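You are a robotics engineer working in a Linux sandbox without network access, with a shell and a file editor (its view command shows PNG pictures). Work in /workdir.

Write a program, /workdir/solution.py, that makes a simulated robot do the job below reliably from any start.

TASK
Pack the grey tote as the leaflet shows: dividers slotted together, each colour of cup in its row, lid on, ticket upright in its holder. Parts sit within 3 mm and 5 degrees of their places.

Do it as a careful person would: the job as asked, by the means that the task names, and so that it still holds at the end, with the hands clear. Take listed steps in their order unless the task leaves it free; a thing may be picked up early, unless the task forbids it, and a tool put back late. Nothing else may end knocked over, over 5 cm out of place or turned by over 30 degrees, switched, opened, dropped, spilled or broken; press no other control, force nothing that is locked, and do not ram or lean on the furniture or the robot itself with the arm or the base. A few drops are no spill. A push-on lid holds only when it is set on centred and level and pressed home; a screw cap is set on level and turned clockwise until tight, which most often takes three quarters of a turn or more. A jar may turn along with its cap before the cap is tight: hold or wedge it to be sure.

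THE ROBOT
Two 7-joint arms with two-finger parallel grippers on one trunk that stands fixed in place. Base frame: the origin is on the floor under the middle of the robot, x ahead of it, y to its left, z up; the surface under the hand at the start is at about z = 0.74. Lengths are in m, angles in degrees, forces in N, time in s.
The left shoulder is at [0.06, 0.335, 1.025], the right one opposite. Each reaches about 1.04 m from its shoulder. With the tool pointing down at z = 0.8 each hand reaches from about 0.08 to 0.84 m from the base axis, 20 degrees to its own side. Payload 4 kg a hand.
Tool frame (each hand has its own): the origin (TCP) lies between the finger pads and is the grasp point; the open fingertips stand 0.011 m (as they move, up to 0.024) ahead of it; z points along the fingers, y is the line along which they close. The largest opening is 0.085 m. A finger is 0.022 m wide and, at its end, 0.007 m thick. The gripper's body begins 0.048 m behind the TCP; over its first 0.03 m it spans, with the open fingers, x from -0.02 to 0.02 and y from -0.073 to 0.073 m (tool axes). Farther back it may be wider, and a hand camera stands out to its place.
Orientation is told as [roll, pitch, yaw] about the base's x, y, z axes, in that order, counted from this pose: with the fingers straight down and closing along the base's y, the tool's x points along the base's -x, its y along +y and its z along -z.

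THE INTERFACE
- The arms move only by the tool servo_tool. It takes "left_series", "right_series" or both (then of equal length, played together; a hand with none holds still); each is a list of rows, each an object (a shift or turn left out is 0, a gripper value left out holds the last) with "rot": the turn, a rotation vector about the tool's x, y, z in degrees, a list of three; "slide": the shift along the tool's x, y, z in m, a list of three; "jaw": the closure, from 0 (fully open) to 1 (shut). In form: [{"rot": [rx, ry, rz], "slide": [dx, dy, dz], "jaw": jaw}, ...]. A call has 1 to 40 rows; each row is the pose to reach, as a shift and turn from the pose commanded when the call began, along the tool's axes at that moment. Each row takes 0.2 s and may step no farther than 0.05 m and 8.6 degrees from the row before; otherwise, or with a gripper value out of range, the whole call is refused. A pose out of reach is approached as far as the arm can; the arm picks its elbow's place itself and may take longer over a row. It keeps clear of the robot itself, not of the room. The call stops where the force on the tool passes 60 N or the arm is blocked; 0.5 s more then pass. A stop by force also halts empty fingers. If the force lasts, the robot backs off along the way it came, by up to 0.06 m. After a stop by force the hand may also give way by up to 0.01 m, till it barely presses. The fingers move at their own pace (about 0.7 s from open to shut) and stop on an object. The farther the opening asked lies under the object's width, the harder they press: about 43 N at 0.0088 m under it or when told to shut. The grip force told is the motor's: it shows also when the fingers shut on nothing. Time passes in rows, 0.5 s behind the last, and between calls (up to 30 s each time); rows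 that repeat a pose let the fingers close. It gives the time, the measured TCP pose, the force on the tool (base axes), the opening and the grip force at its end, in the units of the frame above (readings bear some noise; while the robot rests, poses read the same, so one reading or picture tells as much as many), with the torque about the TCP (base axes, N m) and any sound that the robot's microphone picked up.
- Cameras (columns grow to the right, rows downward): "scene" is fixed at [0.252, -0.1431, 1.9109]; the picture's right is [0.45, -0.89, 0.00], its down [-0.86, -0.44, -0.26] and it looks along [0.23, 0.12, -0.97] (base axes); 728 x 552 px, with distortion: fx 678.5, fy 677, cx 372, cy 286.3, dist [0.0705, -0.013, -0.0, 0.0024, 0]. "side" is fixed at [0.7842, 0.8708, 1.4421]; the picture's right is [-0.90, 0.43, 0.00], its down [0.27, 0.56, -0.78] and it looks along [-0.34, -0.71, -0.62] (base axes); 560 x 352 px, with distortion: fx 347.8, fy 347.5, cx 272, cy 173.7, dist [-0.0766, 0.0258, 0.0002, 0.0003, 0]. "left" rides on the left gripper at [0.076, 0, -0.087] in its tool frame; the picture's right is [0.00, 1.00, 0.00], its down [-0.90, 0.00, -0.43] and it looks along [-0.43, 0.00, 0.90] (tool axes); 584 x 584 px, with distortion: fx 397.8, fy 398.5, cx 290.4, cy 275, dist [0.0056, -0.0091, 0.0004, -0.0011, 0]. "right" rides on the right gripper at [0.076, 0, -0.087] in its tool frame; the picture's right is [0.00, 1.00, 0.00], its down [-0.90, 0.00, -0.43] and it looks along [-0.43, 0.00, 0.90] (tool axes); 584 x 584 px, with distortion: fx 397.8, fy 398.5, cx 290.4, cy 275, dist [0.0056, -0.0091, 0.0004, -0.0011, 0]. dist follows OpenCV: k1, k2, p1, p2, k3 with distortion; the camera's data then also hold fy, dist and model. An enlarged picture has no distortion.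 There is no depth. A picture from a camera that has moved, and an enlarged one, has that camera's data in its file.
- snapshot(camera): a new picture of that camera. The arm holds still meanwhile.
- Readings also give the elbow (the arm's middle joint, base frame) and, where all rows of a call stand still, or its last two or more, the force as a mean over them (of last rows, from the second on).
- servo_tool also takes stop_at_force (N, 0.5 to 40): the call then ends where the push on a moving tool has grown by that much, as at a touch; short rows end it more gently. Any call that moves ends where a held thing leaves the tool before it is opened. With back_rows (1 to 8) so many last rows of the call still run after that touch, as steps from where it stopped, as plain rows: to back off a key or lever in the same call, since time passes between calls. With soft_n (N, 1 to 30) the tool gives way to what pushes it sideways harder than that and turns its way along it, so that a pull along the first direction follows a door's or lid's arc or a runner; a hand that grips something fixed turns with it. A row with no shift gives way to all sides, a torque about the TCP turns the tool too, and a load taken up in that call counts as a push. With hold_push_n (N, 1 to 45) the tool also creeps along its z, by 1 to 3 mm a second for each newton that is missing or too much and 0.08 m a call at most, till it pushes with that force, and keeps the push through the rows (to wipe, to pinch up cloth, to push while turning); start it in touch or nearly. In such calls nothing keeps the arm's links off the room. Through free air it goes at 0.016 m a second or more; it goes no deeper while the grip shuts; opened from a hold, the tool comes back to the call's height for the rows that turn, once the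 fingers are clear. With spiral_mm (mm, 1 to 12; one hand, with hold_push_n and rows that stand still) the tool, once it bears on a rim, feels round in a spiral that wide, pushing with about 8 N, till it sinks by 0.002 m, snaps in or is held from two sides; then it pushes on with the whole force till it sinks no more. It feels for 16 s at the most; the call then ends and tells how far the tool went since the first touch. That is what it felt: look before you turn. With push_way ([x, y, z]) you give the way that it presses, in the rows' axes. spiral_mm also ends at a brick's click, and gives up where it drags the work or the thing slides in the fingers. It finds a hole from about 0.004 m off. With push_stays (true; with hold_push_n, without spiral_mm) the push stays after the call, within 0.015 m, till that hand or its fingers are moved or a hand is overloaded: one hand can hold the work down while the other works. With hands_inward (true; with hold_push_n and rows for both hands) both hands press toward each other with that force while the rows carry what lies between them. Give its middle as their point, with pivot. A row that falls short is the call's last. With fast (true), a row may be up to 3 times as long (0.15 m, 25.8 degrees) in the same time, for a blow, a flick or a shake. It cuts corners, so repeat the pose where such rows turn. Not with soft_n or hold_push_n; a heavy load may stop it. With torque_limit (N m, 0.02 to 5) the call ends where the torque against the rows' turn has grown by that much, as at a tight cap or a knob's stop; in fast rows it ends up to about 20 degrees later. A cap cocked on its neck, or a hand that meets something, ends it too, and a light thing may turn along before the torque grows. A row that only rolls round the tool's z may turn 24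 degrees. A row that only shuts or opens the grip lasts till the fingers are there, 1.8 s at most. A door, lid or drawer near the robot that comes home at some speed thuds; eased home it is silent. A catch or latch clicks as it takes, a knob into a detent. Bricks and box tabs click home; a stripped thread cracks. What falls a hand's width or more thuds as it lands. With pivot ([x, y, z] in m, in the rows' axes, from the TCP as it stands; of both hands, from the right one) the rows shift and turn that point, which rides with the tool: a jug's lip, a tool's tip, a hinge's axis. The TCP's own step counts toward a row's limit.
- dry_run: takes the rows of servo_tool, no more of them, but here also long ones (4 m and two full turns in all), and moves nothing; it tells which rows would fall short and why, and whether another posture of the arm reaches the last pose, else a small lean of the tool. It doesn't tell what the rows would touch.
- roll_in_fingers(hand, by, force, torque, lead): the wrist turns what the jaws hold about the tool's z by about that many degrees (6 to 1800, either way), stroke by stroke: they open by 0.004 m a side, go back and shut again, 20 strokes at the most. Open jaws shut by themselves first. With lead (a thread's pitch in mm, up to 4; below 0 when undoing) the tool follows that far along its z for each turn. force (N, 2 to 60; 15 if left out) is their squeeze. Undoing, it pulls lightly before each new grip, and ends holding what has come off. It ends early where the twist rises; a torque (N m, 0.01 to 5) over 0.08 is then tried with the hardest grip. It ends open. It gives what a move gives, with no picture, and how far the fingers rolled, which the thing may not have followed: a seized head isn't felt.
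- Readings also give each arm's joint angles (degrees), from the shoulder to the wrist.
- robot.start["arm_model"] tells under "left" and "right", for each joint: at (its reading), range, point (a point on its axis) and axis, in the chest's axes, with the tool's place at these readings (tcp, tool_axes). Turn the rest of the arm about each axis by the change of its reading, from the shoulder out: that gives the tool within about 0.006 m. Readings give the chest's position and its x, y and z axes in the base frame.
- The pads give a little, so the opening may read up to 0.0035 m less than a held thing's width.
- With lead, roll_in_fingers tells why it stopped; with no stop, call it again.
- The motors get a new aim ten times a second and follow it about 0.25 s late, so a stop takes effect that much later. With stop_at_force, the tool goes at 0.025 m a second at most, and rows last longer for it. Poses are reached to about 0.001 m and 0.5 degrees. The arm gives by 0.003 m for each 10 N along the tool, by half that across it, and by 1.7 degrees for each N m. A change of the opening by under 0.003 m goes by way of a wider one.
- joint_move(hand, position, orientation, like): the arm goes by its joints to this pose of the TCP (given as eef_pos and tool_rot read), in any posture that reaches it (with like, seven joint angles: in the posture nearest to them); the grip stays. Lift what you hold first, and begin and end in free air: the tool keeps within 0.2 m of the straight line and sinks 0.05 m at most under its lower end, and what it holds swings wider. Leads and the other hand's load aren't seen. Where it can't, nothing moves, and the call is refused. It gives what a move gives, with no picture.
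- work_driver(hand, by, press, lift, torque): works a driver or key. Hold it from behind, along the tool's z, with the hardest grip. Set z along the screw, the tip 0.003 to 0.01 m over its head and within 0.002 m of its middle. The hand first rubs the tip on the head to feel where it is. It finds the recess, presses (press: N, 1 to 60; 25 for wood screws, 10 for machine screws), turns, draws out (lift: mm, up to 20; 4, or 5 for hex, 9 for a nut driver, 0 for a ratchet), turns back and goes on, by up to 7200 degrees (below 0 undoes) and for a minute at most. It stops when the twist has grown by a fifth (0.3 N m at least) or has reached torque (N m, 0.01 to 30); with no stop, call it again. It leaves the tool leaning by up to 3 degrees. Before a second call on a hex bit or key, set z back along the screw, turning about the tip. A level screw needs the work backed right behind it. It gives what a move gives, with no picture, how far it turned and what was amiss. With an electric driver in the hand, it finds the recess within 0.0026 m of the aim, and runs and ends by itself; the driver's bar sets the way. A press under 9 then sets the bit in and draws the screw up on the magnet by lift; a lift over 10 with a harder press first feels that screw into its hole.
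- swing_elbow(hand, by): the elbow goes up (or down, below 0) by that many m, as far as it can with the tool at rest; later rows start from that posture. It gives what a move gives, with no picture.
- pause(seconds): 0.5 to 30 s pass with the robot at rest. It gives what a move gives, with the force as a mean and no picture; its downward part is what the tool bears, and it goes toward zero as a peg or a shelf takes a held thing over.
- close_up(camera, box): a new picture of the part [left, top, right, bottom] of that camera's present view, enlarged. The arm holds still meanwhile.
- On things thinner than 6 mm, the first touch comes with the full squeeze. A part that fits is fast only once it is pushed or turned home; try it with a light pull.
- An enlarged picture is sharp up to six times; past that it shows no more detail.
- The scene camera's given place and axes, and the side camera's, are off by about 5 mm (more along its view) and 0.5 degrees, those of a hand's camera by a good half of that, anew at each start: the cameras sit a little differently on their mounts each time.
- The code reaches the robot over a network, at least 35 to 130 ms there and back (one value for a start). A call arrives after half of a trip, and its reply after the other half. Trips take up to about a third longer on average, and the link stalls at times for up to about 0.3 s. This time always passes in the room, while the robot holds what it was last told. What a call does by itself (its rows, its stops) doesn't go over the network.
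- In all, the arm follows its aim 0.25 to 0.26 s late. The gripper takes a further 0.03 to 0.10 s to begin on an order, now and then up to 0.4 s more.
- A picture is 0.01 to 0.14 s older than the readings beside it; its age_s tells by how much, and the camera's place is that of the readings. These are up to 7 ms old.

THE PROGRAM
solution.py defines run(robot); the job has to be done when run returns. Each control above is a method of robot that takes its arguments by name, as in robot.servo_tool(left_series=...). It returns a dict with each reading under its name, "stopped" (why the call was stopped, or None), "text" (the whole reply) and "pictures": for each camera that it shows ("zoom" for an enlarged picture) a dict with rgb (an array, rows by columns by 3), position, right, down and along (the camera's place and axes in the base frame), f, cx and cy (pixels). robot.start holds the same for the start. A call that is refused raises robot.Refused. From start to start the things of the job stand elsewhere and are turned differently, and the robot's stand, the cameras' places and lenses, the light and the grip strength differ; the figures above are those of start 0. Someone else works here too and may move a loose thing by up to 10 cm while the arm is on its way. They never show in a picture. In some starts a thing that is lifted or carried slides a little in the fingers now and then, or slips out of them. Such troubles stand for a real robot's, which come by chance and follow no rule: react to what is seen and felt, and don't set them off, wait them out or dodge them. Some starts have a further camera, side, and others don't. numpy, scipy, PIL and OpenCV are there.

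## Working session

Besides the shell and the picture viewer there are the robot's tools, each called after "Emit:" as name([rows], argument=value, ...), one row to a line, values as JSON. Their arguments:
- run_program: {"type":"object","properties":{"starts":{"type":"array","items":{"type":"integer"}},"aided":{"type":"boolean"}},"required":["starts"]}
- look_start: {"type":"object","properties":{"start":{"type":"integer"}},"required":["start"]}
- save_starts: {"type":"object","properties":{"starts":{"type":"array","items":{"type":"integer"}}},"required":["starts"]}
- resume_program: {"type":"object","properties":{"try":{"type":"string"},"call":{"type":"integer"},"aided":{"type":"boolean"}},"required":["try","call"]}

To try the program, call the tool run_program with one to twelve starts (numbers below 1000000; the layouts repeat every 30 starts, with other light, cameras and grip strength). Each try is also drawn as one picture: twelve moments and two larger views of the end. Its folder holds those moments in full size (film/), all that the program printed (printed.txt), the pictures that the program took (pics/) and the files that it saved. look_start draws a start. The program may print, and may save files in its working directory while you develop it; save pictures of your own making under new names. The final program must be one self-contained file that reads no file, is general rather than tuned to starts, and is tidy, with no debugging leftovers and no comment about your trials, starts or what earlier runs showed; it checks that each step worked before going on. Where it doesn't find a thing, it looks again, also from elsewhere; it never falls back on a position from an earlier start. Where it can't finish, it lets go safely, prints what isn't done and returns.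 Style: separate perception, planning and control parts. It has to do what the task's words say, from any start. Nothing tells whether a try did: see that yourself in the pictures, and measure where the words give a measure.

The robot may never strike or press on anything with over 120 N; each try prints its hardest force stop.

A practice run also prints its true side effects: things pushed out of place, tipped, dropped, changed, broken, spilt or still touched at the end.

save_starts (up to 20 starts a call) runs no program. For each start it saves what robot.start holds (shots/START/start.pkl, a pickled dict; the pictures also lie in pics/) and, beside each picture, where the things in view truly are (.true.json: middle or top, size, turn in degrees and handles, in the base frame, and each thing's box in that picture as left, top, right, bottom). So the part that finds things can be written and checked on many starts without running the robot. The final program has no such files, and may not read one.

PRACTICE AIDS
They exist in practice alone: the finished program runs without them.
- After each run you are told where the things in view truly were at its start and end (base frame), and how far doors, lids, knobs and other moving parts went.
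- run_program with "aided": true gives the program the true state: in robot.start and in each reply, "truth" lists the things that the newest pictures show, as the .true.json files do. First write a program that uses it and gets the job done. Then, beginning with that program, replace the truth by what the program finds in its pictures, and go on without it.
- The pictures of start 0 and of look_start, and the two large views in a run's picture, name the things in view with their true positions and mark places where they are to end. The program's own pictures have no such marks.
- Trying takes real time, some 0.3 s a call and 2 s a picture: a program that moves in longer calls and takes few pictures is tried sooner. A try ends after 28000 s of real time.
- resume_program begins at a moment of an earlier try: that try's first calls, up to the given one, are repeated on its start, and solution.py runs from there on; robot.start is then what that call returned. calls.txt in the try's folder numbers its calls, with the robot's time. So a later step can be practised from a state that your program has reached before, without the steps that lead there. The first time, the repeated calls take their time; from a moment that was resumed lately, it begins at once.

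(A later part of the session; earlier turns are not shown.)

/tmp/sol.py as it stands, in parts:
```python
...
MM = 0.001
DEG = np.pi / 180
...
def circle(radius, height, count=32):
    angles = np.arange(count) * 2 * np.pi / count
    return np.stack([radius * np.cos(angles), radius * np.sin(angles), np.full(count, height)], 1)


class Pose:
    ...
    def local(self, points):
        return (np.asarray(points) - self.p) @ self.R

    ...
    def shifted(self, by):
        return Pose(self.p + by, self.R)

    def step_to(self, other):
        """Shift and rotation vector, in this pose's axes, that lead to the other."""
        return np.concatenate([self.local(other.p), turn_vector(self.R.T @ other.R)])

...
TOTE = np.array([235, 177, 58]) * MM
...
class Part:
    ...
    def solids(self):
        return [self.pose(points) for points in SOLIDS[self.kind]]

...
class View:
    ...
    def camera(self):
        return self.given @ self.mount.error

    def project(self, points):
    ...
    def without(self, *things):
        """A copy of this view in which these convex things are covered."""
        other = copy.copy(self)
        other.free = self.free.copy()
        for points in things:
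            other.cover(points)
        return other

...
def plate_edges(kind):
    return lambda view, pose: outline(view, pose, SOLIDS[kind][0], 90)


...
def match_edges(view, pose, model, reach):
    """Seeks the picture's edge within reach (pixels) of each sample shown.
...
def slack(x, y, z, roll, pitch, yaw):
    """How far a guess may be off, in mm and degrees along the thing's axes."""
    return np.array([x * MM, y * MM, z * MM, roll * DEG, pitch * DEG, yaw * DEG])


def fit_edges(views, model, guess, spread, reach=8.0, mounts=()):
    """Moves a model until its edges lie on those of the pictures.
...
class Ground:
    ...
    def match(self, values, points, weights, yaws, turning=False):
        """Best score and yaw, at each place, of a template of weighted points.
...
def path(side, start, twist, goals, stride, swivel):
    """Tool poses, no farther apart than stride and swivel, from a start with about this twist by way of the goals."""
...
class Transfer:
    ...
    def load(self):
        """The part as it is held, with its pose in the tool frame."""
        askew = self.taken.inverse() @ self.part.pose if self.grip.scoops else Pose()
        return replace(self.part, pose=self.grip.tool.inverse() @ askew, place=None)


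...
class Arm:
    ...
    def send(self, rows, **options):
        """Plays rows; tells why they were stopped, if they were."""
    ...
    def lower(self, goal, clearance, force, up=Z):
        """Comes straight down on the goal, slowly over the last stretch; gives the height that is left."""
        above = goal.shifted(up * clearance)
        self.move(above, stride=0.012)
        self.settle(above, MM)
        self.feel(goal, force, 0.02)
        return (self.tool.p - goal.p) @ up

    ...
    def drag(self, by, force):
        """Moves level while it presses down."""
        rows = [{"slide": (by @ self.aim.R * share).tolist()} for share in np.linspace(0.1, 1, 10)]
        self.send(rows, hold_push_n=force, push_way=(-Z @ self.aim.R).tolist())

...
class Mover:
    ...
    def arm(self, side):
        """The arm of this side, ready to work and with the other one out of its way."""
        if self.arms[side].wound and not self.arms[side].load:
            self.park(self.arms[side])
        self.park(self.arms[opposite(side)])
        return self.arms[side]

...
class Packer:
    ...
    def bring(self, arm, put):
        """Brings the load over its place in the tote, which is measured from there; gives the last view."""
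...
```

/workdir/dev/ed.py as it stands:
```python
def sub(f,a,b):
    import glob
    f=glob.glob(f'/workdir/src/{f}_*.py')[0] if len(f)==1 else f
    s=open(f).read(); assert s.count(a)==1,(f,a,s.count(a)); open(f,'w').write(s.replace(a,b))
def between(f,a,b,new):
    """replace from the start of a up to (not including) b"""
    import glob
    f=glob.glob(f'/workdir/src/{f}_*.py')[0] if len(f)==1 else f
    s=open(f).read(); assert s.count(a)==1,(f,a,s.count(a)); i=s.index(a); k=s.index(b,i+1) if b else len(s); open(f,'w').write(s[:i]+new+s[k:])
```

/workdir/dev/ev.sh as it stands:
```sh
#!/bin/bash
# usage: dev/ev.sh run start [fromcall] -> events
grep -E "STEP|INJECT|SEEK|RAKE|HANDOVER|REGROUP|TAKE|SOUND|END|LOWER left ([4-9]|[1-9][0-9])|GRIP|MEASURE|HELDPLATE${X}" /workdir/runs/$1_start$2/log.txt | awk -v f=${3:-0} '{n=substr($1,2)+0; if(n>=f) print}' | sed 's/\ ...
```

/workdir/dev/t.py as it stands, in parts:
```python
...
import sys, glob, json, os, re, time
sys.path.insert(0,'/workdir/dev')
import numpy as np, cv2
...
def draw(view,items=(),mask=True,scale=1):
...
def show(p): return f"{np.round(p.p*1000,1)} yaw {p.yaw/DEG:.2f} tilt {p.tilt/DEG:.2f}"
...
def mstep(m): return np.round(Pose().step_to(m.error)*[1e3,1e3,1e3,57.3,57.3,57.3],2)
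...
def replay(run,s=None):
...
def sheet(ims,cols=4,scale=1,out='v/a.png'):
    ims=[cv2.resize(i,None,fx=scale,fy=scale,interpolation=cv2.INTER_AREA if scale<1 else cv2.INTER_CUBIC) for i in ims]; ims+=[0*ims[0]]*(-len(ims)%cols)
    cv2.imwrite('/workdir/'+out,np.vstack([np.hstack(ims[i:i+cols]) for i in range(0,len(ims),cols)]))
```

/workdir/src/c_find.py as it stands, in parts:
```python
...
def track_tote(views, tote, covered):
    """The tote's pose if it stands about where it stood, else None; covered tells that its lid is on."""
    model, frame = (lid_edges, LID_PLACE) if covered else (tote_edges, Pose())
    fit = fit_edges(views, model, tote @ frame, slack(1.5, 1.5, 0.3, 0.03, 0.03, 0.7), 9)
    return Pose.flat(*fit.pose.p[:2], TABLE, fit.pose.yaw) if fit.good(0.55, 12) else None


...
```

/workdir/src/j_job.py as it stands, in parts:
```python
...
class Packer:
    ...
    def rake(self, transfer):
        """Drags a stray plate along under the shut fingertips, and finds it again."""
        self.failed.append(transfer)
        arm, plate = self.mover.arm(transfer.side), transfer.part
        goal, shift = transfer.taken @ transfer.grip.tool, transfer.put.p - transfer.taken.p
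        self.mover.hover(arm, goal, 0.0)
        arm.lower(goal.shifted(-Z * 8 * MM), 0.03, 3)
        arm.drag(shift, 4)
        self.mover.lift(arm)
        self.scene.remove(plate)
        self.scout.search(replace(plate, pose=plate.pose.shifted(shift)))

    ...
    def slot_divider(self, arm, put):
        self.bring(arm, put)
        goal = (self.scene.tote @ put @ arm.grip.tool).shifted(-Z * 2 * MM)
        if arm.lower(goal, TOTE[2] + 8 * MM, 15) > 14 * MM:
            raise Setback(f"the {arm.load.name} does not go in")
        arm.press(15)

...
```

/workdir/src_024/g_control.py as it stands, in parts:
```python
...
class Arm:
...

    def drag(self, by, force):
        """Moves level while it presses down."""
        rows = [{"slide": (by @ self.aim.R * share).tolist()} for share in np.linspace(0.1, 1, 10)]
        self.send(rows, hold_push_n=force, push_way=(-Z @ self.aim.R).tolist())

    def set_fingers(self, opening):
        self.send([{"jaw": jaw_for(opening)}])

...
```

```bash
cd /workdir; awk '{n=substr($1,2)+0; if(n>=85 && n<=112) print}' runs/025_start122/log.txt | sed 's/ J \[.*\] L/ L/' | cut -c1-150
```

```text
[85]    look 29 l pack/fill/_take2/take
[85] MEASURE long divider [546.6 369.9 748.2] yaw 90.0 tilt 0.0 shift [-1.2 -0.4  0. ]
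[86]    servo l 5  [545.1 367.9 816. ] w12.1 el4 F [-0.3 -0.2 -0.2] L495  
[87]    servo l 1  [545.1 368.2 817.4] w12.1 el5 F [-0.5  0.  -0.5] L495  
[88]    servo l 1  [546.1 367.  816.3] w12.1 el5 F [-0.4 -0.4 -0.1] L496  
[89]    servo l 2 {'stop_at_force': 6} [547.1 368.7 786.4] w12.1 el5 F [ 0.3  0.  -0.3] L492  
[89] LOWER left 0.1
[90]    servo l 1  [547.3 367.6 786.7] w12.1 el5 F [-0.2 -0.1  0.3] L492  
[91]    servo l 1  [547.4 366.6 785.4] w12.1 el4 F [-0.2  0.5 -0.5] L492  
[92]    servo l 1  [547.4 366.8 785.6] w12.1 el4 F [-0.2 -1.1 -0.2] L492  
[93]    servo l 1  [546.2 366.2 785.9] w12.1 el5 F [ 0.6  0.5 -0.2] L492  
[94]    servo l 1  [546.3 366.2 787. ] w12.1 el5 F [1.  0.2 0.9] L492  
[95]    servo l 1  [546.6 366.1 785.8] w12.1 el5 F [-0.1 -0.3  0.2] L492  
[96]    servo l 1  [546.6 366.1 785.7] w3.2 el5 F [-0.7  0.4 -0.2] L492  
[96] GRIP 3.2
[97]    servo l 7  [546.  366.5 868.1] w2.8 el4 F [0.2 0.5 0.7] L509  
[98]    servo l 11  [628.7  17.7 869.1] w2.8 el2 F [ 0.1 -0.2 -0.5] L687  
[99]    look 30 l pack/fill/slot_divider/bring
[99] TOTE [610.5  56.8 740. ] yaw -102.3 tilt 0.0
[100]    servo l 4  [638.7  47.3 846.7] w2.8 el2 F [-0.4 -0.2  0. ] L674  
[101]    servo l 4 {'stop_at_force': 15} [639.   46.3 800.6] w2.8 el2 F [ 0.3 -0.3  0.6] L666 STOP stopped in row 4 (left hand): the force on the tool
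[101] LOWER left 20.6
[101] REGROUP the long divider does not go in
[102]    servo l 9  [639.9  48.1 908.4] w2.8 el2 F [ 0.1  0.7 -0.5] L687  
[103]    servo l 10  [543.7 370.1 868.9] w2.8 el3 F [-0.2 -0.8  0. ] L507  
[104]    servo l 5  [546.6 369.  812. ] w2.8 el4 F [ 0.2 -0.3 -0.3] L496  
[105]    servo l 1  [546.6 369.  812.2] w2.8 el4 F [ 0.8  0.6 -0.2] L496  
[106]    servo l 1  [546.3 367.8 812.4] w2.8 el4 F [ 0.1  0.4 -0.6] L496  
[107]    servo l 1  [546.3 366.7 812. ] w2.8 el4 F [0.  0.4 0. ] L496  
[108]    servo l 2 {'stop_at_force': 10} [547.4 367.8 794.9] w2.8 el5 F [ 0.2 -0.8  0.4] L493 STOP stopped in row 2 (left hand): the force on the tool
[108] LOWER left 10.1
[109]    servo l 1  [546.3 365.5 797.3] w2.8 el4 F [-0.1  0.  -0.4] L493  
[110]    servo l 1  [546.4 367.  796.9] w2.8 el4 F [ 0.3 -0.2 -0.1] L493  
[111]    servo l 1  [546.8 367.5 796.7] w2.8 el4 F [-0.7 -1.3 -0.1] L494  
[112]    servo l 1  [546.9 367.6 797. ] w2.8 el4 F [0.1 0.  0.6] L493  
```

```bash
cd /workdir; sed -n 20,60p dev/t.py; ls runs/025_start122/pics | head -3; ls runs/025_start122/film; grep -n "look 3[0-9] \|look 4[0-2] " runs/025_start122/log.txt | cut -c1-80
```

```text
            if 0<=u<im.shape[1]-1 and 0<=v<im.shape[0]-1: im[int(round(v)),int(round(u))]=col
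    return im
def survey(s,run='010'):
    d=f'/workdir/runs/{run}_start{s}/pics'; ml,mr=Mount(),Mount()
    return [mkview(f,ml) for f in sorted(glob.glob(d+'/*_left.png'))[1:3]]+[mkview(f,mr) for f in sorted(glob.glob(d+'/*_right.png'))[1:5]]
def true_tote(s):
    t=[t for t in truth(s%30) if 'tote' in t['name']][0]
    return Pose.flat(*t['centre'][:2],0.74,t['yaw']*DEG)@Pose((0,.0035,0))
def show(p): return f"{np.round(p.p*1000,1)} yaw {p.yaw/DEG:.2f} tilt {p.tilt/DEG:.2f}"
import pickle
def runviews(run,s):
    d=f'/workdir/runs/{run}_start{s}'; data=pickle.load(open(d+'/data.pkl','rb')); fs=[f for f in sorted(glob.glob(d+'/pics/*.png')) if '/000_' not in f]
    ms={'left':Mount(),'right':Mount()}; out=[]
    for f,e in zip(fs,data):
        v=mkview(f,ms[e['side']],e['opening']); v.tag=e['tag']; v.side=e['side']; v.tool=Pose(e['p'],e['R']); v.exact=Pose(e['pos'],e['axes']); v.opening=e['opening']; out.append(v)
    return out,ms
def mstep(m): return np.round(Pose().step_to(m.error)*[1e3,1e3,1e3,57.3,57.3,57.3],2)
def P(t): return t and Pose(*t)
def replay(run,s=None):
    d=glob.glob(f'/workdir/runs/{run}_start{s if s is not None else "*"}')[0]; data=pickle.load(open(d+'/data.pkl','rb')); fs=[f for f in sorted(glob.glob(d+'/pics/*.png'),key=lambda f:int(os.path.basename(f).split('_')[0])) if '/000_' not in f]
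    class L:
        def __len__(s): return len(data)
        def __getitem__(s,i):
            if isinstance(i,slice): return [s[k] for k in range(len(data))[i]]
            e=data[i]; m=Mount(); m.error=Pose(*e['mount']); m.known=e['known']
            if not m.known:
                k=[q for q in data if q['side']==e['side'] and q['known']]
                if k: m.error=Pose(*k[0]['mount'])
            v=View(loadpic(fs[i]),m,e['opening'],e['sunk']); v.name=fs[i]; v.tag=e['tag']; v.side=e['side']; v.tool=Pose(e['p'],e['R']); v.opening=e['opening']; sc=e['scene']
            v.scene=Scene(P(sc['tote']),P(sc['leaflet']),[Part(k,P(p),c) for k,p,c in sc['loose']],[Part(k,P(p),c,P(q)) for k,p,c,q in sc['packed']],border=sc['border'])
            v.load=e['load'] and Part(e['load'][0],Pose(*e['load'][1:])); return v
    return L()
def sheet(ims,cols=4,scale=1,out='v/a.png'):
    ims=[cv2.resize(i,None,fx=scale,fy=scale,interpolation=cv2.INTER_AREA if scale<1 else cv2.INTER_CUBIC) for i in ims]; ims+=[0*ims[0]]*(-len(ims)%cols)
    cv2.imwrite('/workdir/'+out,np.vstack([np.hstack(ims[i:i+cols]) for i in range(0,len(ims),cols)]))
000_left.json
000_left.png
000_right.json
00_0s.png
01_42s.png
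02_82s.png
03_141s.png
04_216s.png
05_299s.png
06_374s.png
07_529s.png
08_740s.png
09_925s.png
10_1093s.png
11_1257s.png
137:[99]    look 30 l pack/fill/slot_divider/bring
168:[125]    look 31 l fill/choose/parts/views_across
170:[127]    look 32 l fill/choose/parts/views_across
172:[129]    look 33 l fill/choose/parts/views_across
176:[131]    look 34 l fill/_take2/take/close_views
179:[133]    look 35 l pack/fill/_take2/take
202:[153]    look 36 l pack/fill/slot_divider/bring
282:[228]    look 37 l fill/choose/parts/views_across
284:[230]    look 38 l fill/choose/parts/views_across
286:[232]    look 39 l fill/choose/parts/views_across
290:[234]    look 40 l fill/_take2/take/close_views
293:[236]    look 41 l pack/fill/_take2/take
309:[249]    look 42 l pack/fill/slot_divider/bring
```

```bash
cd /workdir; cat > /tmp/q.py <<'EOF'
import sys; sys.path.insert(0,'/workdir/dev')
from t import *
R=replay('025',122); ims=[]
for i in (29,30,36,42):
    v=R[i]; items=[(v.tool@v.load.pose,plate_edges(v.load.kind))] if v.load else []
    ims.append(draw(v,items,mask=False))
sheet(ims,2,0.9)
EOF
python3 /tmp/q.py
```

```text
(no output)
```

View /workdir/v/a.png

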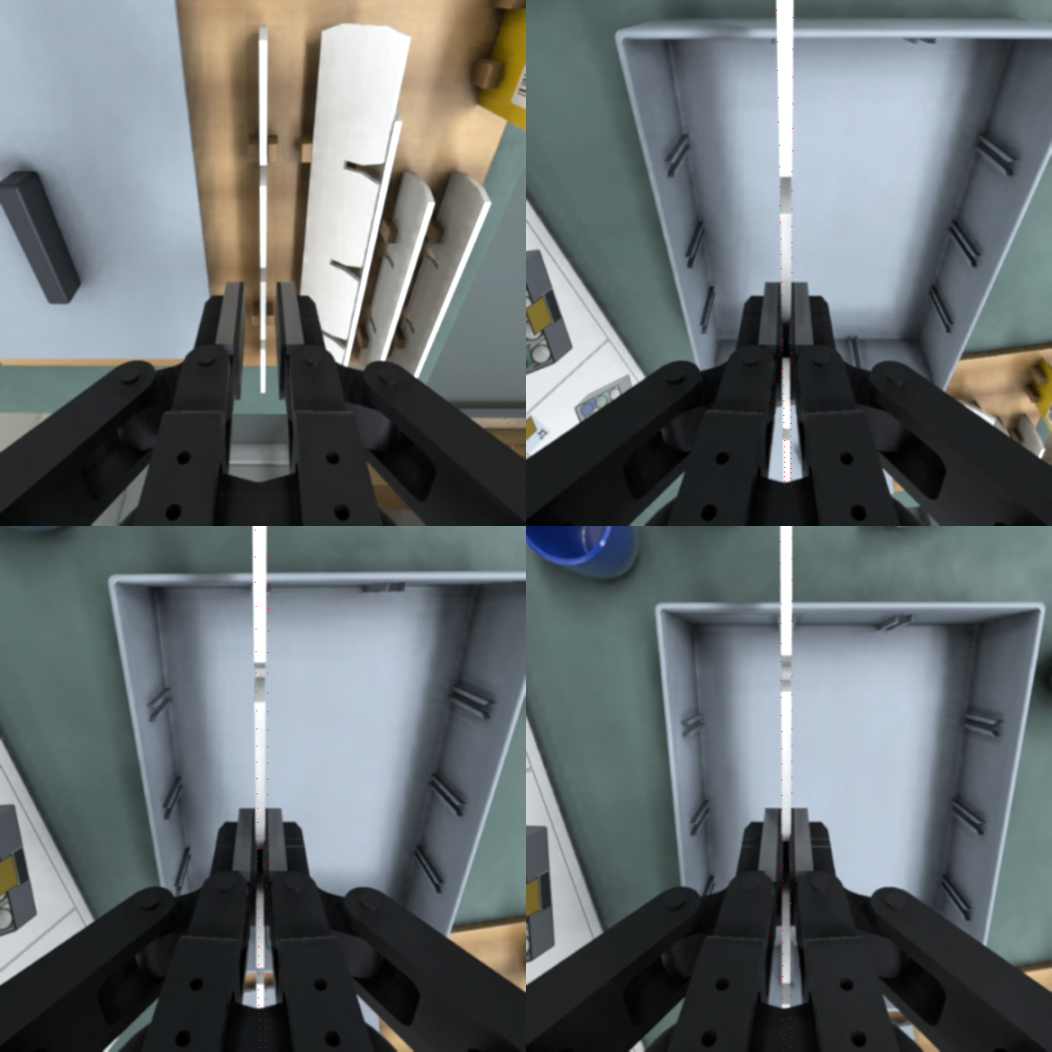

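```bash
cd /workdir; for r in 025 024 023; do echo $r; grep "TOTE\|STOCK flats\|PACKED\|LOWER left [1-9][0-9]" runs/${r}_start122/log.txt | head -12 | cut -c1-110; done; for s in 126 125; do echo $s; grep -B8 "not go in" runs/025_start$s/log.txt | grep "TOTE\|LOWER\|TAKE\|HANDOVER" | cut -c1-120 | head -4; grep "STOCK flats" runs/025_start$s/log.txt | head -1; done; grep -c "not go in" runs/02[01]_start*/log.txt
```

```text
025
[53] STOCK flats 107 cloth 17999 tote [609.6  56.2 740. ] yaw -101.9 tilt 0.0
[99] TOTE [610.5  56.8 740. ] yaw -102.3 tilt 0.0
[101] LOWER left 20.6
[108] LOWER left 10.1
[153] TOTE [610.8  55.7 740. ] yaw -101.7 tilt 0.0
[156] LOWER left 28.2
[167] LOWER left 10.9
[249] TOTE [611.5  54.8 740. ] yaw -101.7 tilt 0.0
[257] TOTE [612.2  51.9 740. ] yaw -101.9 tilt 0.0
[257] PACKED long divider [ 0.1 -0.  -0.4  0.   0.1  0. ]
[354] TOTE [611.6  51.9 740. ] yaw -101.9 tilt 0.0
[365] TOTE [609.5  50.2 740. ] yaw -102.0 tilt 0.0
024
[53] STOCK flats 108 cloth 18257 tote [608.9  55.8 740. ] yaw -101.8 tilt 0.0
[94] TOTE [608.9  56.3 740. ] yaw -101.9 tilt 0.0
[105] TOTE [610.5  52.9 740. ] yaw -102.1 tilt 0.0
[105] PACKED long divider [ 0.1  0.   0.1  0.   0.  -0. ]
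[199] TOTE [609.5  52.1 740. ] yaw -102.0 tilt 0.0
[199] STOCK flats 111 cloth 23276 tote [609.5  52.1 740. ] yaw -102.0 tilt 0.0
023
[53] STOCK flats 110 cloth 18140 tote [609.1  55.9 740. ] yaw -101.7 tilt 0.0
[108] TOTE [608.4  55.8 740. ] yaw -101.7 tilt 0.0
[108] STOCK flats 116 cloth 23463 tote [608.4  55.8 740. ] yaw -101.7 tilt 0.0
[129] TOTE [608.2  55.9 740. ] yaw -101.7 tilt 0.0
[129] STOCK flats 102 cloth 13710 tote [608.2  55.9 740. ] yaw -101.7 tilt 0.0
[148] TOTE [608.   56.2 740. ] yaw -101.6 tilt 0.0
[148] STOCK flats 110 cloth 18523 tote [608.   56.2 740. ] yaw -101.6 tilt 0.0
[166] TOTE [607.1  55.2 740. ] yaw -101.4 tilt 0.0
[166] STOCK flats 107 cloth 23588 tote [607.1  55.2 740. ] yaw -101.4 tilt 0.0
[186] TOTE [606.6  55.4 740. ] yaw -101.7 tilt 0.0
[186] STOCK flats 102 cloth 14233 tote [606.6  55.4 740. ] yaw -101.7 tilt 0.0
[206] TOTE [607.5  54.8 740. ] yaw -102.0 tilt 0.0
126
[168] TOTE [683.2 -43.  740. ] yaw 79.3 tilt 0.0
[170] LOWER left 27.4
[60] STOCK flats 158 cloth 10112 tote [684.  -43.9 740. ] yaw 79.2 tilt 0.0
125
[153] TOTE [600.8  60.2 740. ] yaw -167.8 tilt 0.0
[155] LOWER left 18.6
[53] STOCK flats 124 cloth 19003 tote [600.9  60.2 740. ] yaw -167.7 tilt 0.0
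runs/020_start144/log.txt:0
runs/021_start133/log.txt:0
runs/021_start134/log.txt:0
runs/021_start135/log.txt:0
runs/021_start144/log.txt:0
runs/021_start152/log.txt:0
runs/021_start161/log.txt:0
```

```bash
cd /workdir; cat > /tmp/q.py <<'EOF'
import sys; sys.path.insert(0,'/workdir/dev')
from t import *
for s in (122,126,125,123):
  for r in ('022','023','024','025'):
    if not os.path.exists(f'/workdir/runs/{r}_start{s}'): continue
    R=replay(r,s); print(s,r,[mstep(R[i].mount) for i in (0,5)])
EOF
python3 /tmp/q.py; cat src/b_view.py
```

```text
122 022 [array([-0.23, -0.22, -5.95, -0.34,  0.09,  0.02]), array([ 1.25,  1.11, -2.6 ,  0.19, -0.37,  0.18])]
122 023 [array([ 1.53, -0.82, -6.1 , -0.39, -0.26, -0.21]), array([ 1.34,  1.41, -2.7 ,  0.23, -0.3 , -0.02])]
122 024 [array([ 1.78, -0.58, -6.41, -0.39, -0.25, -0.01]), array([-0.51,  1.44, -3.35,  0.13, -0.05,  0.15])]
122 025 [array([ 1.06,  0.1 , -6.66, -0.16, -0.23,  0.12]), array([0., 0., 0., 0., 0., 0.])]
126 023 [array([ 1.37,  0.11, -2.1 , -0.25, -0.16, -0.06]), array([ 1.64,  2.88, -2.17,  0.18,  0.16, -0.12])]
126 024 [array([ 1.1 ,  0.02, -2.88, -0.26, -0.11, -0.08]), array([ 1.87,  3.68, -2.41,  0.28,  0.15, -0.14])]
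126 025 [array([ 1.11,  0.2 , -2.24, -0.21, -0.14, -0.04]), array([ 1.82,  2.55, -2.28,  0.15,  0.14, -0.14])]
125 023 [array([ 2.35, -0.86, -1.81,  0.17, -0.15,  0.02]), array([-1.69, -2.6 ,  2.55, -0.23,  0.39, -0.1 ])]
125 024 [array([ 0.09,  0.12, -1.82,  0.37,  0.16,  0.02]), array([-1.1 , -3.95,  1.71, -0.43,  0.32, -0.23])]
125 025 [array([-0.65, -0.33, -2.03,  0.32,  0.24,  0.1 ]), array([-0.95, -2.55,  2.38, -0.17,  0.26, -0.1 ])]
123 023 [array([ 2.63,  2.26,  3.31, -0.17, -0.43, -0.22]), array([ 0.29,  0.18, -6.03, -0.09,  0.34,  0.19])]
123 024 [array([ 2.65,  2.69,  3.42, -0.12, -0.4 , -0.31]), array([ 0.82,  0.74, -5.92, -0.02,  0.27,  0.17])]
123 025 [array([ 2.26,  2.35,  3.54, -0.18, -0.35, -0.36]), array([ 0.99,  0.05, -5.75, -0.09,  0.25,  0.08])]


# =============================================================== perception
# ---------------------------------------------------------------- pictures


class Mount:
    """How a hand's camera truly sits, against its given place."""

    SLACK = np.array([3 * MM] * 3 + [0.35 * DEG] * 3)

    def __init__(self):
        self.error = Pose()
        self.known = False


class View:
    """A picture of a hand's camera, with its geometry."""

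    def __init__(self, picture, mount, opening, sunk=0.0):
        """sunk tells how far the fingertips are hidden inside what they hold."""
        self.paint(picture["rgb"])
        left, _, right = np.linalg.svd(np.stack([picture[axis] for axis in ("right", "down", "along")], 1))
        self.given = Pose(picture["position"], left @ right)
        self.mount = mount
        self.focal = np.array([picture["f"], picture.get("fy", picture["f"])])
        self.centre = np.array([picture["cx"], picture["cy"]])
        self.lens = picture.get("dist", np.zeros(5))
        self.free = np.zeros(self.rgb.shape[:2], np.float32)
        self.free[3:-3, 3:-3] = 1
        tool = self.given @ CAMERA.inverse()
        for part in hand_parts(opening)[:11]:
            self.cover(tool(np.minimum(part, (1, 1, fingertip(opening) - sunk))), 5 if mount.known else 14)

    def paint(self, rgb):
        self.rgb = cv2.GaussianBlur(rgb.astype(np.float32), (0, 0), 0.7)
        self.slopes = [cv2.Sobel(self.rgb, -1, *order, scale=1 / 8) for order in ((1, 0), (0, 1))]

    @property
    def camera(self):
        return self.given @ self.mount.error

    def project(self, points):
        local = self.camera.local(points)
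        x, y = np.moveaxis(np.clip(local[..., :2] / np.maximum(local[..., 2:], 1e-3), -2, 2), -1, 0)
        k1, k2, p1, p2, k3 = self.lens
        r2 = np.minimum(x * x + y * y, 1.5)
        scale = 1 + r2 * (k1 + r2 * (k2 + r2 * k3))
        bent = (x * scale + 2 * p1 * x * y + p2 * (r2 + 2 * x * x),
                y * scale + 2 * p2 * x * y + p1 * (r2 + 2 * y * y))
        return np.stack(bent, -1) * self.focal + self.centre

    def hull(self, points):
        """Pixels round the image of a convex thing, and which of its points they are."""
        pixels = self.project(points).astype(np.float32)
        order = cv2.convexHull(pixels, returnPoints=False).ravel()
        return pixels[order], order

    def cover(self, points, margin=3):
        """Marks the image of a convex thing as hiding what lies behind it."""
        outline = np.round(self.hull(points)[0]).astype(np.int32)
        cv2.fillConvexPoly(self.free, outline, 0)
        cv2.polylines(self.free, [outline], True, 0, 2 * margin)

    def without(self, *things):
        """A copy of this view in which these convex things are covered."""
        other = copy.copy(self)
        other.free = self.free.copy()
        for points in things:
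            other.cover(points)
        return other

    def blurred(self, width):
        """A copy of this view whose edges are felt from farther away."""
        other = copy.copy(self)
        other.paint(cv2.GaussianBlur(self.rgb, (0, 0), width) * width)
        return other

    def silhouette(self, feature, points):
        """A copy of this view that shows only a convex patch of some colour, the one near these points."""
        near, drawn = np.zeros((2,) + self.free.shape, np.uint8)
        cv2.fillConvexPoly(near, np.round(self.hull(points)[0]).astype(np.int32), 1)
        count, labels = cv2.connectedComponents(cv2.morphologyEx(
            (feature(self.rgb) > 0.5).astype(np.uint8), cv2.MORPH_OPEN, np.ones((3, 3))))
        sizes = np.bincount(labels[near > 0], minlength=count) * (np.arange(count) > 0)
        if sizes.max() > 30:
            cv2.fillConvexPoly(drawn, cv2.convexHull(np.argwhere(labels == sizes.argmax())[:, ::-1].astype(np.int32)), 100)
        other = copy.copy(self)
        other.paint(np.dstack([drawn] * 3))
        return other

    @staticmethod
    def sample(image, pixels):
        grid = pixels.reshape(len(pixels), -1, 2).astype(np.float32)
        return cv2.remap(image, grid, None, cv2.INTER_LINEAR).reshape(pixels.shape[:-1] + image.shape[2:])

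    def shows(self, pixels):
        return self.sample(self.free, pixels) > 0.99

    def colours(self, points):
        """Colours at those of the points that the picture shows."""
        pixels = self.project(points)
        return self.sample(self.rgb, pixels)[self.shows(pixels)]

    def edge_strength(self, pixels, normals, bright):
        """How clearly an edge with these normals runs through the pixels.

        Where bright is not 0, it tells on which side the edge must be lighter.
        """
        gx, gy = (self.sample(slope, pixels) for slope in self.slopes)
        nx, ny = normals[..., :1], normals[..., 1:]
        across, along = gx * nx + gy * ny, gy * nx - gx * ny
        strength = np.where(bright == 0, norm(across) / np.sqrt(3), across.mean(-1) * bright)
        return strength - 0.5 * norm(along) / np.sqrt(3)


# ------------------------------------------------------------- edge models
# A model lists the edges that a view shows of a thing, in the thing's frame:
# an array of (point, tangent, way to the lighter side or 0) for each sample.


def line(start, end, bright=(0, 0, 0), spacing=4 * MM, trim=2 * MM):
    start, end = np.array(start, float), np.array(end, float)
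    length = norm(end - start)
    along = np.linspace(trim, length - trim, max(3, int(length / spacing)))
    way = (end - start) / length
    return np.stack(np.broadcast_arrays(start + along[:, None] * way, way, np.array(bright, float)), 1)


def ring(radius, height, bright=0, count=36):
    out = circle(1, 0, count)
    return np.stack([out * radius + Z * height, np.cross(Z, out), out * bright], 1)


def rectangle(size, height, bright=0, **style):
    """The four sides of a level rectangle, each with its outward direction."""
    for out, along in ((X, Y), (-X, Y), (Y, X), (-Y, X)):
        middle, half = out * size / 2 + Z * height, along * size / 2
        yield out, line(middle - half, middle + half, -out * bright, **style)


def outline(view, pose, points, count=56):
    """Edge samples round the image of a convex thing."""
    pixels, order = view.hull(pose(points))
    loop = points[np.append(order, order[0])]
    lengths = norm(np.roll(pixels, -1, 0) - pixels) + 1e-6
    ends = np.cumsum(lengths)
    at = (np.arange(count) + 0.5) / count * ends[-1]
    index = np.searchsorted(ends, at)
    sides = loop[index + 1] - loop[index]
    share = (ends[index] - at) / lengths[index]
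    return np.stack([loop[index + 1] - sides * share[:, None], unit(sides), np.zeros((count, 3))], 1)


def rim_edges(size, eye):
    """Top edges of a box that stand out against what lies below."""
    return [edges for out, edges in rectangle(size, size[2], trim=6 * MM) if out @ eye < abs(out) @ size / 2]


def tote_edges(view, pose):
    """The rim is rounded, so its outline shows a little under its top."""
    eye = pose.local(view.camera.p)
    edges = []
    for out, outer in rectangle(TOTE, TOTE[2] - MM, 1, trim=6 * MM):
        edges.append(outer if out @ eye < abs(out) @ TOTE / 2 else outer[::4])
    return np.concatenate(edges)


def lid_edges(view, pose):
    edges = rim_edges(LID, pose.local(view.camera.p))
    handle = outline(view, pose, corners(*block(HANDLE, LID[2])))
    return np.concatenate(edges + [handle])


def strip_edges(size):
    """Model of a divider seen from above: its top face is a light strip between the chamfered corners."""
    x, y, z = size[0] / 2 - CHAMFER, size[1] / 2, size[2]
    edges = np.concatenate(
        [line((-x, side * y, z), (x, side * y, z), -side * Y) for side in (-1, 1)]
        + [line((side * x, -0.4 * MM, z), (side * x, 0.4 * MM, z), -side * X, trim=0) for side in (-1, 1)])
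    return lambda view, pose: edges


def plate_edges(kind):
    return lambda view, pose: outline(view, pose, SOLIDS[kind][0], 90)


ticket_edges = plate_edges("ticket")


def ticket_top_edges(view, pose):
    """The edges of the ticket that stand out over the lid."""
    edges = outline(view, pose, SOLIDS["ticket"][0], 150)
    return edges[edges[:, 0, 2] > 0.052]


CUP_RIM, CUP_LIP = ring(CUP_RADIUS, CUP_HEIGHT), ring(CUP_BORE, CUP_HEIGHT, 1)


def cup_edges(view, pose):
    edges, eye = outline(view, pose, CUP_POINTS), pose.local(view.camera.p)
    if eye[2] - CUP_HEIGHT < 0.3 * norm(eye):
        return edges
    near = CUP_RIM[:, 0, :2] @ eye[:2] > CUP_RADIUS ** 2
    return np.concatenate([edges, CUP_RIM[near], CUP_LIP])


def cup_rim_edges(view, pose):
    return np.concatenate([CUP_RIM, CUP_LIP])


# ------------------------------------------------------------ fitting edges


def place_edges(view, pose, model):
    """A model's samples as points, pixels, image normals and lighter sides."""
    edges = model(view, pose)
    points = pose(edges[:, 0])
    pixels, ahead, aside = view.project(points + 1e-4 * np.stack([0 * points, *(
        edges[:, k] @ pose.R.T for k in (1, 2))]))
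    normals = unit(ahead - pixels) @ [[0, 1], [-1, 0]]
    return points, pixels, normals, np.sign(((aside - pixels) * normals).sum(1))


def match_edges(view, pose, model, reach):
    """Seeks the picture's edge within reach (pixels) of each sample shown.

    Gives the samples that found one (in the thing's frame), where they found
    it, their normals, and how many samples were shown.
    """
    points, pixels, normals, bright = place_edges(view, pose, model)
    shown = view.shows(pixels)
    if not shown.any():
        return np.zeros((0, 3)), np.zeros((0, 2)), np.zeros((0, 2)), 0
    points, pixels, normals, bright = points[shown], pixels[shown], normals[shown], bright[shown]
    offsets = np.arange(-np.ceil(reach) - 1, np.ceil(reach) + 1.1, 0.5)
    probes = pixels[:, None] + normals[:, None] * offsets[:, None]
    strength = view.edge_strength(probes, normals[:, None], bright[:, None])
    before, here, after = strength[:, :-4], strength[:, 2:-2], strength[:, 4:]
    peaks = (here >= strength[:, 1:-3]) & (here > strength[:, 3:-1]) & (here > 2.0)
    merit = np.sqrt(np.abs(here)) * peaks * np.exp(-0.7 * (offsets[2:-2] / reach) ** 2)
    best = np.arange(len(points)), merit.argmax(1)
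    bend = np.minimum(before[best] - 2 * here[best] + after[best], -1e-6)
    offset = offsets[2:-2][best[1]] + np.clip(0.5 * (before[best] - after[best]) / bend, -0.5, 0.5)
    found = merit[best] > 0
    return pose.local(points[found]), (pixels + normals * offset[:, None])[found], normals[found], shown.sum()


@dataclass
class Fit:
    pose: Pose
    support: float
    shown: int
    doubt: np.ndarray

    def good(self, support=0.6, shown=30):
        return self.support >= support and self.shown >= shown


def slack(x, y, z, roll, pitch, yaw):
    """How far a guess may be off, in mm and degrees along the thing's axes."""
    return np.array([x * MM, y * MM, z * MM, roll * DEG, pitch * DEG, yaw * DEG])


def fit_edges(views, model, guess, spread, reach=8.0, mounts=()):
    """Moves a model until its edges lie on those of the pictures.

    The given mounts are adjusted along with the pose. Very close pictures show
    more than the model holds, so their pixels are counted in coarser grains.
    """
    pose = guess
    grains = [np.clip(0.16 / norm(guess(model(view, guess)[:, 0]) - view.camera.p).min(), 1, 2.2) for view in views]
    sigma = np.concatenate([spread] + [Mount.SLACK] * len(mounts))
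    reaches = [reach * 0.6 ** k for k in range(8) if reach * 0.6 ** k > 2] + [2.0, 1.5]
    for span in reaches:
        matches = [match_edges(view, pose, model, span * grain) for view, grain in zip(views, grains)]
        for _ in range(4):
            rows, errors = [], []
            for view, grain, (local, seen, normals, _) in zip(views, grains, matches):
                points, camera, normals = pose(local), view.camera, normals / grain
                rays = camera.local(points)
                pull = normals * view.focal / rays[:, 2:]
                pull = np.column_stack([pull, -(pull * rays[:, :2]).sum(1) / rays[:, 2]])
                own = pull @ camera.R.T @ pose.R
                moves = np.hstack([pull, np.cross(rays, pull)])
                rows.append(np.hstack([own, np.cross(local, own)] + [-moves * (view.mount is m) for m in mounts]))
                errors.append(((view.project(points) - seen) * normals).sum(1))
            rows, errors = np.vstack(rows), np.concatenate(errors)
            weights = 1 / (1 + (3 * errors / span) ** 2) ** 2 / (span / 1.5) ** 2
            drift = np.concatenate([guess.step_to(pose)] + [Pose().step_to(m.error) for m in mounts])
            stiffness = rows.T * weights @ rows + np.diag(sigma ** -2.0)
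            step = -np.linalg.solve(stiffness, rows.T @ (weights * errors) + drift / sigma ** 2)
            pose = pose @ Pose.of(step[:6])
            for k, mount in enumerate(mounts, 1):
                mount.error = mount.error @ Pose.of(step[6 * k:6 * k + 6])
    shown = sum(match[3] for match in matches)
    support = (np.abs(errors) < 0.8).sum() / max(shown, 1)
    return Fit(pose, support, shown, np.sqrt(np.diag(np.linalg.inv(stiffness))))


def scan(views, model, pose, shifts):
    """How well a model's edges are borne out at each of these small shifts."""
    total, count = np.zeros(len(shifts)), np.zeros(len(shifts))
    for view in views:
        points, pixels, normals, bright = place_edges(view, pose, model)
        middle = points.mean(0)
        probes = pixels + (view.project(middle + shifts) - view.project(middle))[:, None]
        strength = np.maximum(view.edge_strength(probes, normals, bright), 0)
        shown = view.shows(probes)
        total += (strength / (strength + 5) * shown).sum(1)
        count += shown.sum(1)
    return total / (count + 15)


def level_shifts(span, step):
    ticks = np.arange(-span, span + step / 2, step)
    return np.array([(x, y, 0) for x in ticks for y in ticks])
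```

```bash
cd /workdir; cat > /tmp/q.py <<'EOF'
import sys; sys.path.insert(0,'/workdir/dev')
from t import *
ims=[]
for run,s,idx in (('025',122,(30,36)),):
  R=replay(run,s)
  for i in idx:
    v=R[i]; w=v.without(v.tool(v.load.solids[0])); fit=fit_edges([w],tote_edges,v.scene.tote,slack(1.5,1.5,.3,.03,.03,.7),9)
    print(i,show(v.scene.tote),'->',show(fit.pose),fit.support,fit.shown,fit.doubt*[1e3,1e3,1e3,57,57,57], 'cam in tote',fit.pose.local(v.camera.p)*1000)
    loc,seen,nrm,_=match_edges(w,fit.pose,tote_edges,3); err=((w.project(fit.pose(loc))-seen)*nrm).sum(1)
    for name,m in (('+x',loc[:,0]>.117),('-x',loc[:,0]<-.117),('+y',loc[:,1]>.088),('-y',loc[:,1]<-.088)): print('  ',name,m.sum(),np.round(err[m][::4],1))
    im=draw(w,[(fit.pose,tote_edges)],mask=False,scale=2); ims.append(im[:800])
sheet(ims,1,0.85)
EOF
python3 /tmp/q.py
```

```text
30 [609.6  56.2 740. ] yaw -101.93 tilt 0.00 -> [610.5  56.8 739.6] yaw -102.31 tilt 0.00 0.6521739130434783 92 [0.17 0.15 0.18 0.03 0.03 0.11] cam in tote [128.97  26.39 206.43]
   +x 9 [-1.8  0.1  1.5]
   -x 0 []
   +y 42 [-2.8 -2.6 -2.2 -1.9 -1.7 -1.4 -1.3 -0.8 -0.6 -0.3  0. ]
   -y 41 [-0.1 -0.7  0.   0.2 -0.   0.1  0.1  0.2  0.3  0.2  0.2]
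36 [610.5  56.8 740. ] yaw -102.31 tilt 0.00 -> [610.8  55.7 739.7] yaw -101.69 tilt 0.00 1.0 110 [0.06 0.08 0.12 0.03 0.03 0.06] cam in tote [107.78  28.67 215.84]
   +x 39 [ 0.2 -0.1 -0.2 -0.1  0.  -0.2  0.1  0.1 -0.1  0.2]
   -x 0 []
   +y 36 [-0.5 -0.6 -0.3 -0.1 -0.3 -0.2 -0.1  0.   0.3]
   -y 35 [ 0.3  0.3  0.3  0.3  0.1  0.1 -0.1 -0.1 -0.2]
```

View /workdir/v/a.png

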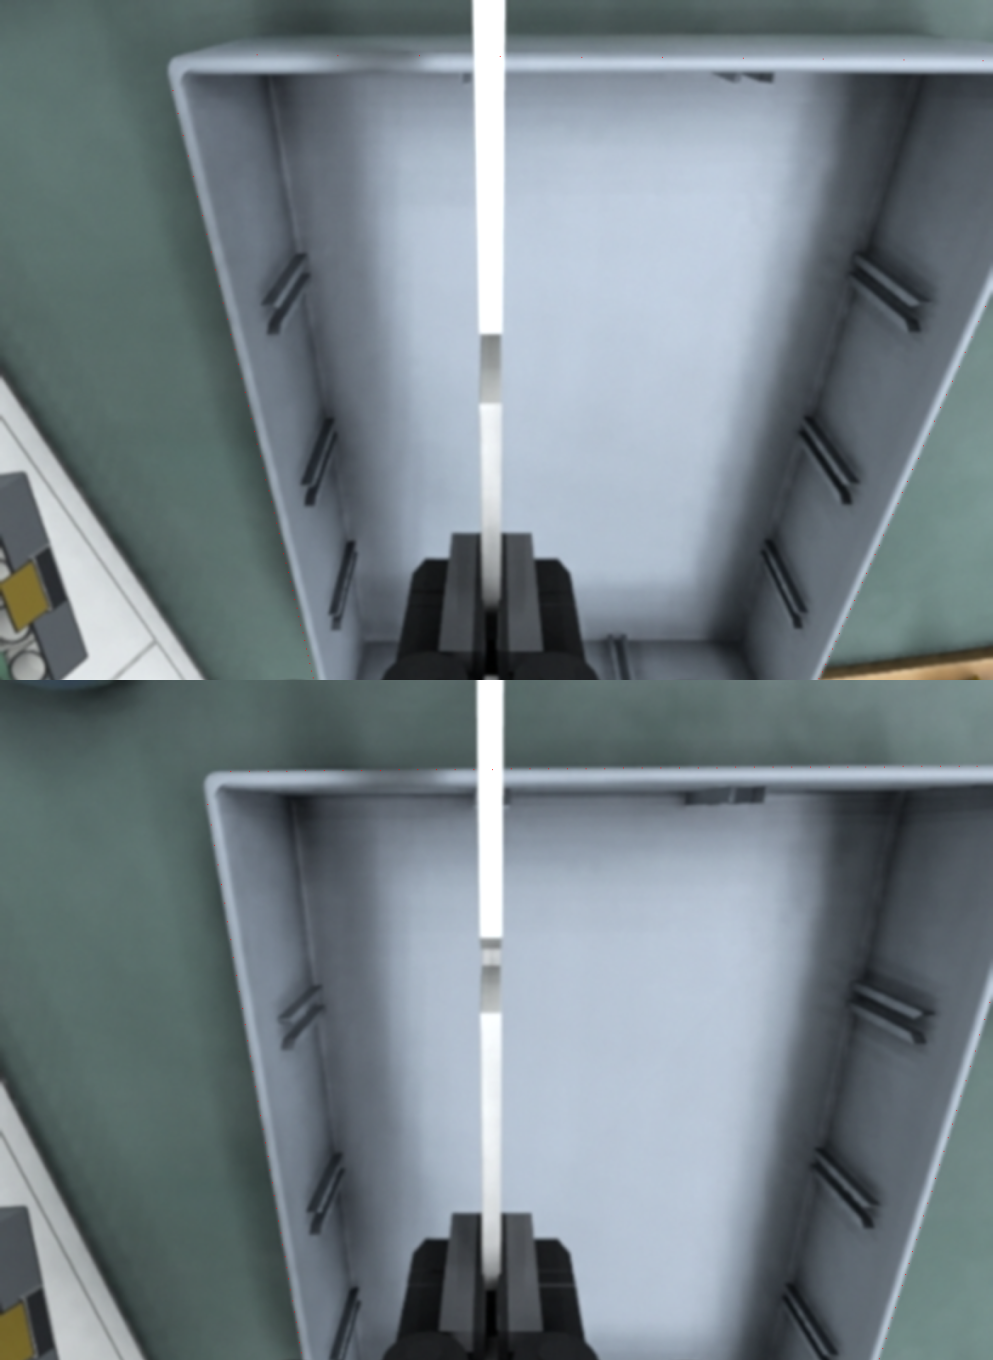

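```bash
cd /workdir; cat > /tmp/q.py <<'EOF'
import sys; sys.path.insert(0,'/workdir/dev')
from t import *
opts={'old':slack(1.5,1.5,.3,.03,.03,.7),'a':slack(1.5,1.5,.5,.1,.1,.7),'b':slack(1.5,1.5,.7,.2,.2,.7),'c':slack(1.5,1.5,1,.3,.3,.7)}
res={k:[] for k in opts}; kinds=[]
for d in sorted(glob.glob('runs/02[01]_start*')+glob.glob('runs/025_start*')):
    run,s=re.match(r'runs/(\d+)_start(\d+)',d).groups(); data=pickle.load(open(d+'/data.pkl','rb')); R=replay(run,s)
    for i,e in enumerate(data):
        if e['tag'].endswith('bring'):
            v=R[i]; w=v.without(v.tool(v.load.solids[0])); kinds.append(v.load.kind)
            for k,sl in opts.items():
                f=fit_edges([w],tote_edges,v.scene.tote,sl,9); st=v.scene.tote.step_to(f.pose)
                res[k].append((f.support,*st[:3]*1000,*st[3:]/DEG))
kinds=np.array(kinds)
for kind in set(kinds):
  for k,r in res.items():
    r=np.array(r)[kinds==kind]; print(kind[:5],k,len(r),'support p10/50',np.percentile(r[:,0],[10,50]),'rms',np.sqrt((r[:,1:]**2).mean(0)),'p95',np.percentile(abs(r[:,[1,2,6]]),95,axis=0))
EOF
python3 /tmp/q.py
```

```text
short old 26 support p10/50 [0.9 1. ] rms [0.75 0.66 0.14 0.   0.   0.07] p95 [1.4  1.35 0.11]
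short a 26 support p10/50 [0.91 1.  ] rms [0.73 0.61 0.21 0.02 0.01 0.07] p95 [1.39 1.34 0.1 ]
short b 26 support p10/50 [0.92 1.  ] rms [0.73 0.56 0.24 0.05 0.03 0.07] p95 [1.39 1.27 0.11]
short c 26 support p10/50 [0.93 1.  ] rms [0.71 0.52 0.3  0.06 0.06 0.07] p95 [1.39 1.16 0.11]
cup old 86 support p10/50 [0.83 1.  ] rms [0.54 0.57 0.18 0.   0.   0.1 ] p95 [1.01 1.2  0.2 ]
cup a 86 support p10/50 [0.84 1.  ] rms [0.54 0.56 0.24 0.01 0.02 0.09] p95 [1.01 1.2  0.16]
cup b 86 support p10/50 [0.85 1.  ] rms [0.53 0.56 0.28 0.04 0.04 0.08] p95 [1.   1.14 0.15]
cup c 86 support p10/50 [0.87 1.  ] rms [0.56 0.55 0.3  0.06 0.06 0.08] p95 [1.08 1.09 0.14]
long  old 25 support p10/50 [0.95 1.  ] rms [0.56 0.79 0.28 0.   0.   0.17] p95 [1.14 1.55 0.34]
long  a 25 support p10/50 [0.95 1.  ] rms [0.57 0.77 0.35 0.01 0.03 0.16] p95 [1.15 1.52 0.19]
long  b 25 support p10/50 [0.96 1.  ] rms [0.57 0.81 0.52 0.03 0.09 0.15] p95 [1.17 1.51 0.2 ]
long  c 25 support p10/50 [0.96 1.  ] rms [0.57 0.81 0.53 0.04 0.12 0.15] p95 [1.2  1.51 0.21]
```

```bash
cd /workdir; python3 - <<'EOF'
import sys; sys.path.insert(0,'/workdir/dev')
from ed import *
sub('c','slack(1.5, 1.5, 0.3, 0.03, 0.03, 0.7), 9)','slack(1.5, 1.5, 0.7, 0.2, 0.2, 0.7), 9)')
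between('g','    def drag(self','    def set_fingers','''    def rub(self, shifts, force):
        """Moves by way of these level shifts while it presses down."""
        rows = [{"slide": (shift @ self.aim.R).tolist()} for shift in shifts]
        self.send(rows, hold_push_n=force, push_way=(-Z @ self.aim.R).tolist())

''')
sub('j','arm.drag(shift, 4)','arm.rub(np.linspace(0.1 * shift, shift, 10), 4)')
sub('j','''        self.bring(arm, put)
        goal = (self.scene.tote @ put @ arm.grip.tool).shifted(-Z * 2 * MM)
        if arm.lower(goal, TOTE[2] + 8 * MM, 15) > 14 * MM:
''','''        """A divider that catches on the mouths of its slots is worked in with small circles."""
        self.bring(arm, put)
        goal = (self.scene.tote @ put @ arm.grip.tool).shifted(-Z * 2 * MM)
        if arm.lower(goal, TOTE[2] + 8 * MM, 15) > 14 * MM:
            arm.rub([*circle(2 * MM, 0, 6)] * 5 + [0 * Z], 10)
        if arm.tool.p[2] - goal.p[2] > 14 * MM:
''')
EOF
N=40 dev/ev.sh 025 122 419; N=40 dev/ev.sh 025 123 330 | grep -v "STEP"
```

```text
[419] STEP a short
[419] TAKE short [441.3 408.4 746. ] yaw 90.0 tilt 0.0 left c1.5 x0 f12 p-0
[421] MEASURE short [448.1 408.5 748.3] yaw 89.3 tilt 0.0 shift [6.8 0.1 2.3]
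[423] MEASURE short [447.9 407.5 748.3] yaw 89.1 tilt 0.0 shift [-0.2 -1.1 -0. ]
[430] GRIP 3.0
[431] INJECT tilted
[433] REGROUP injected
[434] SOUND heard: thud
[442] SEEK short [478.9 406.8 754.8] yaw 89.2 tilt 14.3
[448] MEASURE short [475.9 407.6 748.1] yaw 89.2 tilt 5.5 shift [-3.   0.8 -6.7]
[448] RAKE left [474.1 407.7 784.1] yaw 179.2 tilt 0.0 [14.3 13.9  0. ]
[451] LOWER left 7.3
[459] SEEK short [472.8 402.9 773. ] yaw 89.1 tilt 2.3
[473] SEEK short [471.9 409.1 751.9] yaw 89.2 tilt 3.8
[473] REGROUP the short is no longer where it was
[479] MEASURE short [471.3 407.9 751.6] yaw 89.2 tilt 8.4 shift [-0.6 -1.2 -0.4]
[479] RAKE left [474.  407.8 787.4] yaw 179.2 tilt 0.0 [ 14.  -14.3   0. ]
[483] LOWER left 4.2
[503] SEEK short [427.5 303.  746.5] yaw 90.5 tilt 37.5
[525] SEEK short [678.2 246.8 746.2] yaw 177.3 tilt 68.6
[525] REGROUP the short is no longer where it was
[542] SEEK short [799.5 165.9 748.9] yaw 85.4 tilt 19.3
[542] REGROUP the short is no longer where it was
[560] SEEK short [684.1 250.3 740.1] yaw -1.0 tilt 68.9
[560] REGROUP the short is no longer where it was
[582] SEEK short [672.  248.8 741.8] yaw -0.6 tilt 68.6
[582] REGROUP the short is no longer where it was
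[605] SEEK short [674.5 244.1 745.8] yaw 177.7 tilt 30.1
[605] REGROUP the short is no longer where it was
[628] SEEK short [683.4 248.3 742.6] yaw -0.9 tilt 68.4
[628] REGROUP the short is no longer where it was
[630] END
[347] SEEK short False
[372] MEASURE short [575.6 327.3 768.4] yaw -84.7 tilt 93.7 shift [-0.  -0.3 -1.1]
[372] TAKE short [575.6 327.3 768.4] yaw -84.7 tilt 93.7 left c0.8 x15S f47 p-0
[381] GRIP 36.0
[382] HANDOVER
[386] HELDPLATE None
[394] GRIP 3.7
[442] SEEK short [574.7 362.4 765.7] yaw -94.9 tilt 93.7
[448] MEASURE short [574.7 362.7 765.4] yaw -95.0 tilt 93.3 shift [ 0.   0.2 -0.3]
[448] TAKE short [574.7 362.7 765.4] yaw -95.0 tilt 93.3 left c0.8 x15S f47 p-0
[453] GRIP 36.2
[454] INJECT aside
[456] REGROUP injected
[463] SEEK short [575.2 356.3 764.4] yaw -90.1 tilt 92.6
[469] MEASURE short [575.2 356.5 765.1] yaw -90.1 tilt 92.6 shift [0.  0.2 0.7]
[469] TAKE short [575.2 356.5 765.1] yaw -90.1 tilt 92.6 left c0.8 x15S f47 p-0
[474] GRIP 36.1
[475] HANDOVER
[478] HELDPLATE [ 2.1  3.2 -0.6 -2.   0.1 -0.2]
[484] GRIP 2.6
[497] REGROUP the right arm did not get there: it fell short
[543] SEEK short [626.7 -63.3 760.6] yaw 66.3 tilt 14.0
[559] SEEK short [507.4 -23.5 780. ] yaw 73.1 tilt 2.3
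[559] REGROUP the short is no longer where it was
[583] SEEK short [628.  -60.6 760.4] yaw 66.5 tilt 13.8
[583] REGROUP the short is no longer where it was
[608] SEEK short [529.3 -33.1 773. ] yaw 73.1 tilt 84.2
[608] REGROUP the short is no longer where it was
[616] MEASURE short [527.  -38.7 776.9] yaw 73.2 tilt 87.1 shift [-2.3 -5.6  3.9]
[616] TAKE short [527.  -38.7 776.9] yaw 73.2 tilt 87.1 right c1.5 x15S f47 p-0
[621] GRIP 0.0
[621] REGROUP the fingers missed the short
[666] SEEK short False
[684] REGROUP the short is no longer where it was
[722] SEEK short [566.6 -43.7 789.1] yaw 72.8 tilt 20.6
[738] SEEK short [633.1 -63.9 758.9] yaw 66.3 tilt 16.0
[738] REGROUP the short is no longer where it was
[739] END
```

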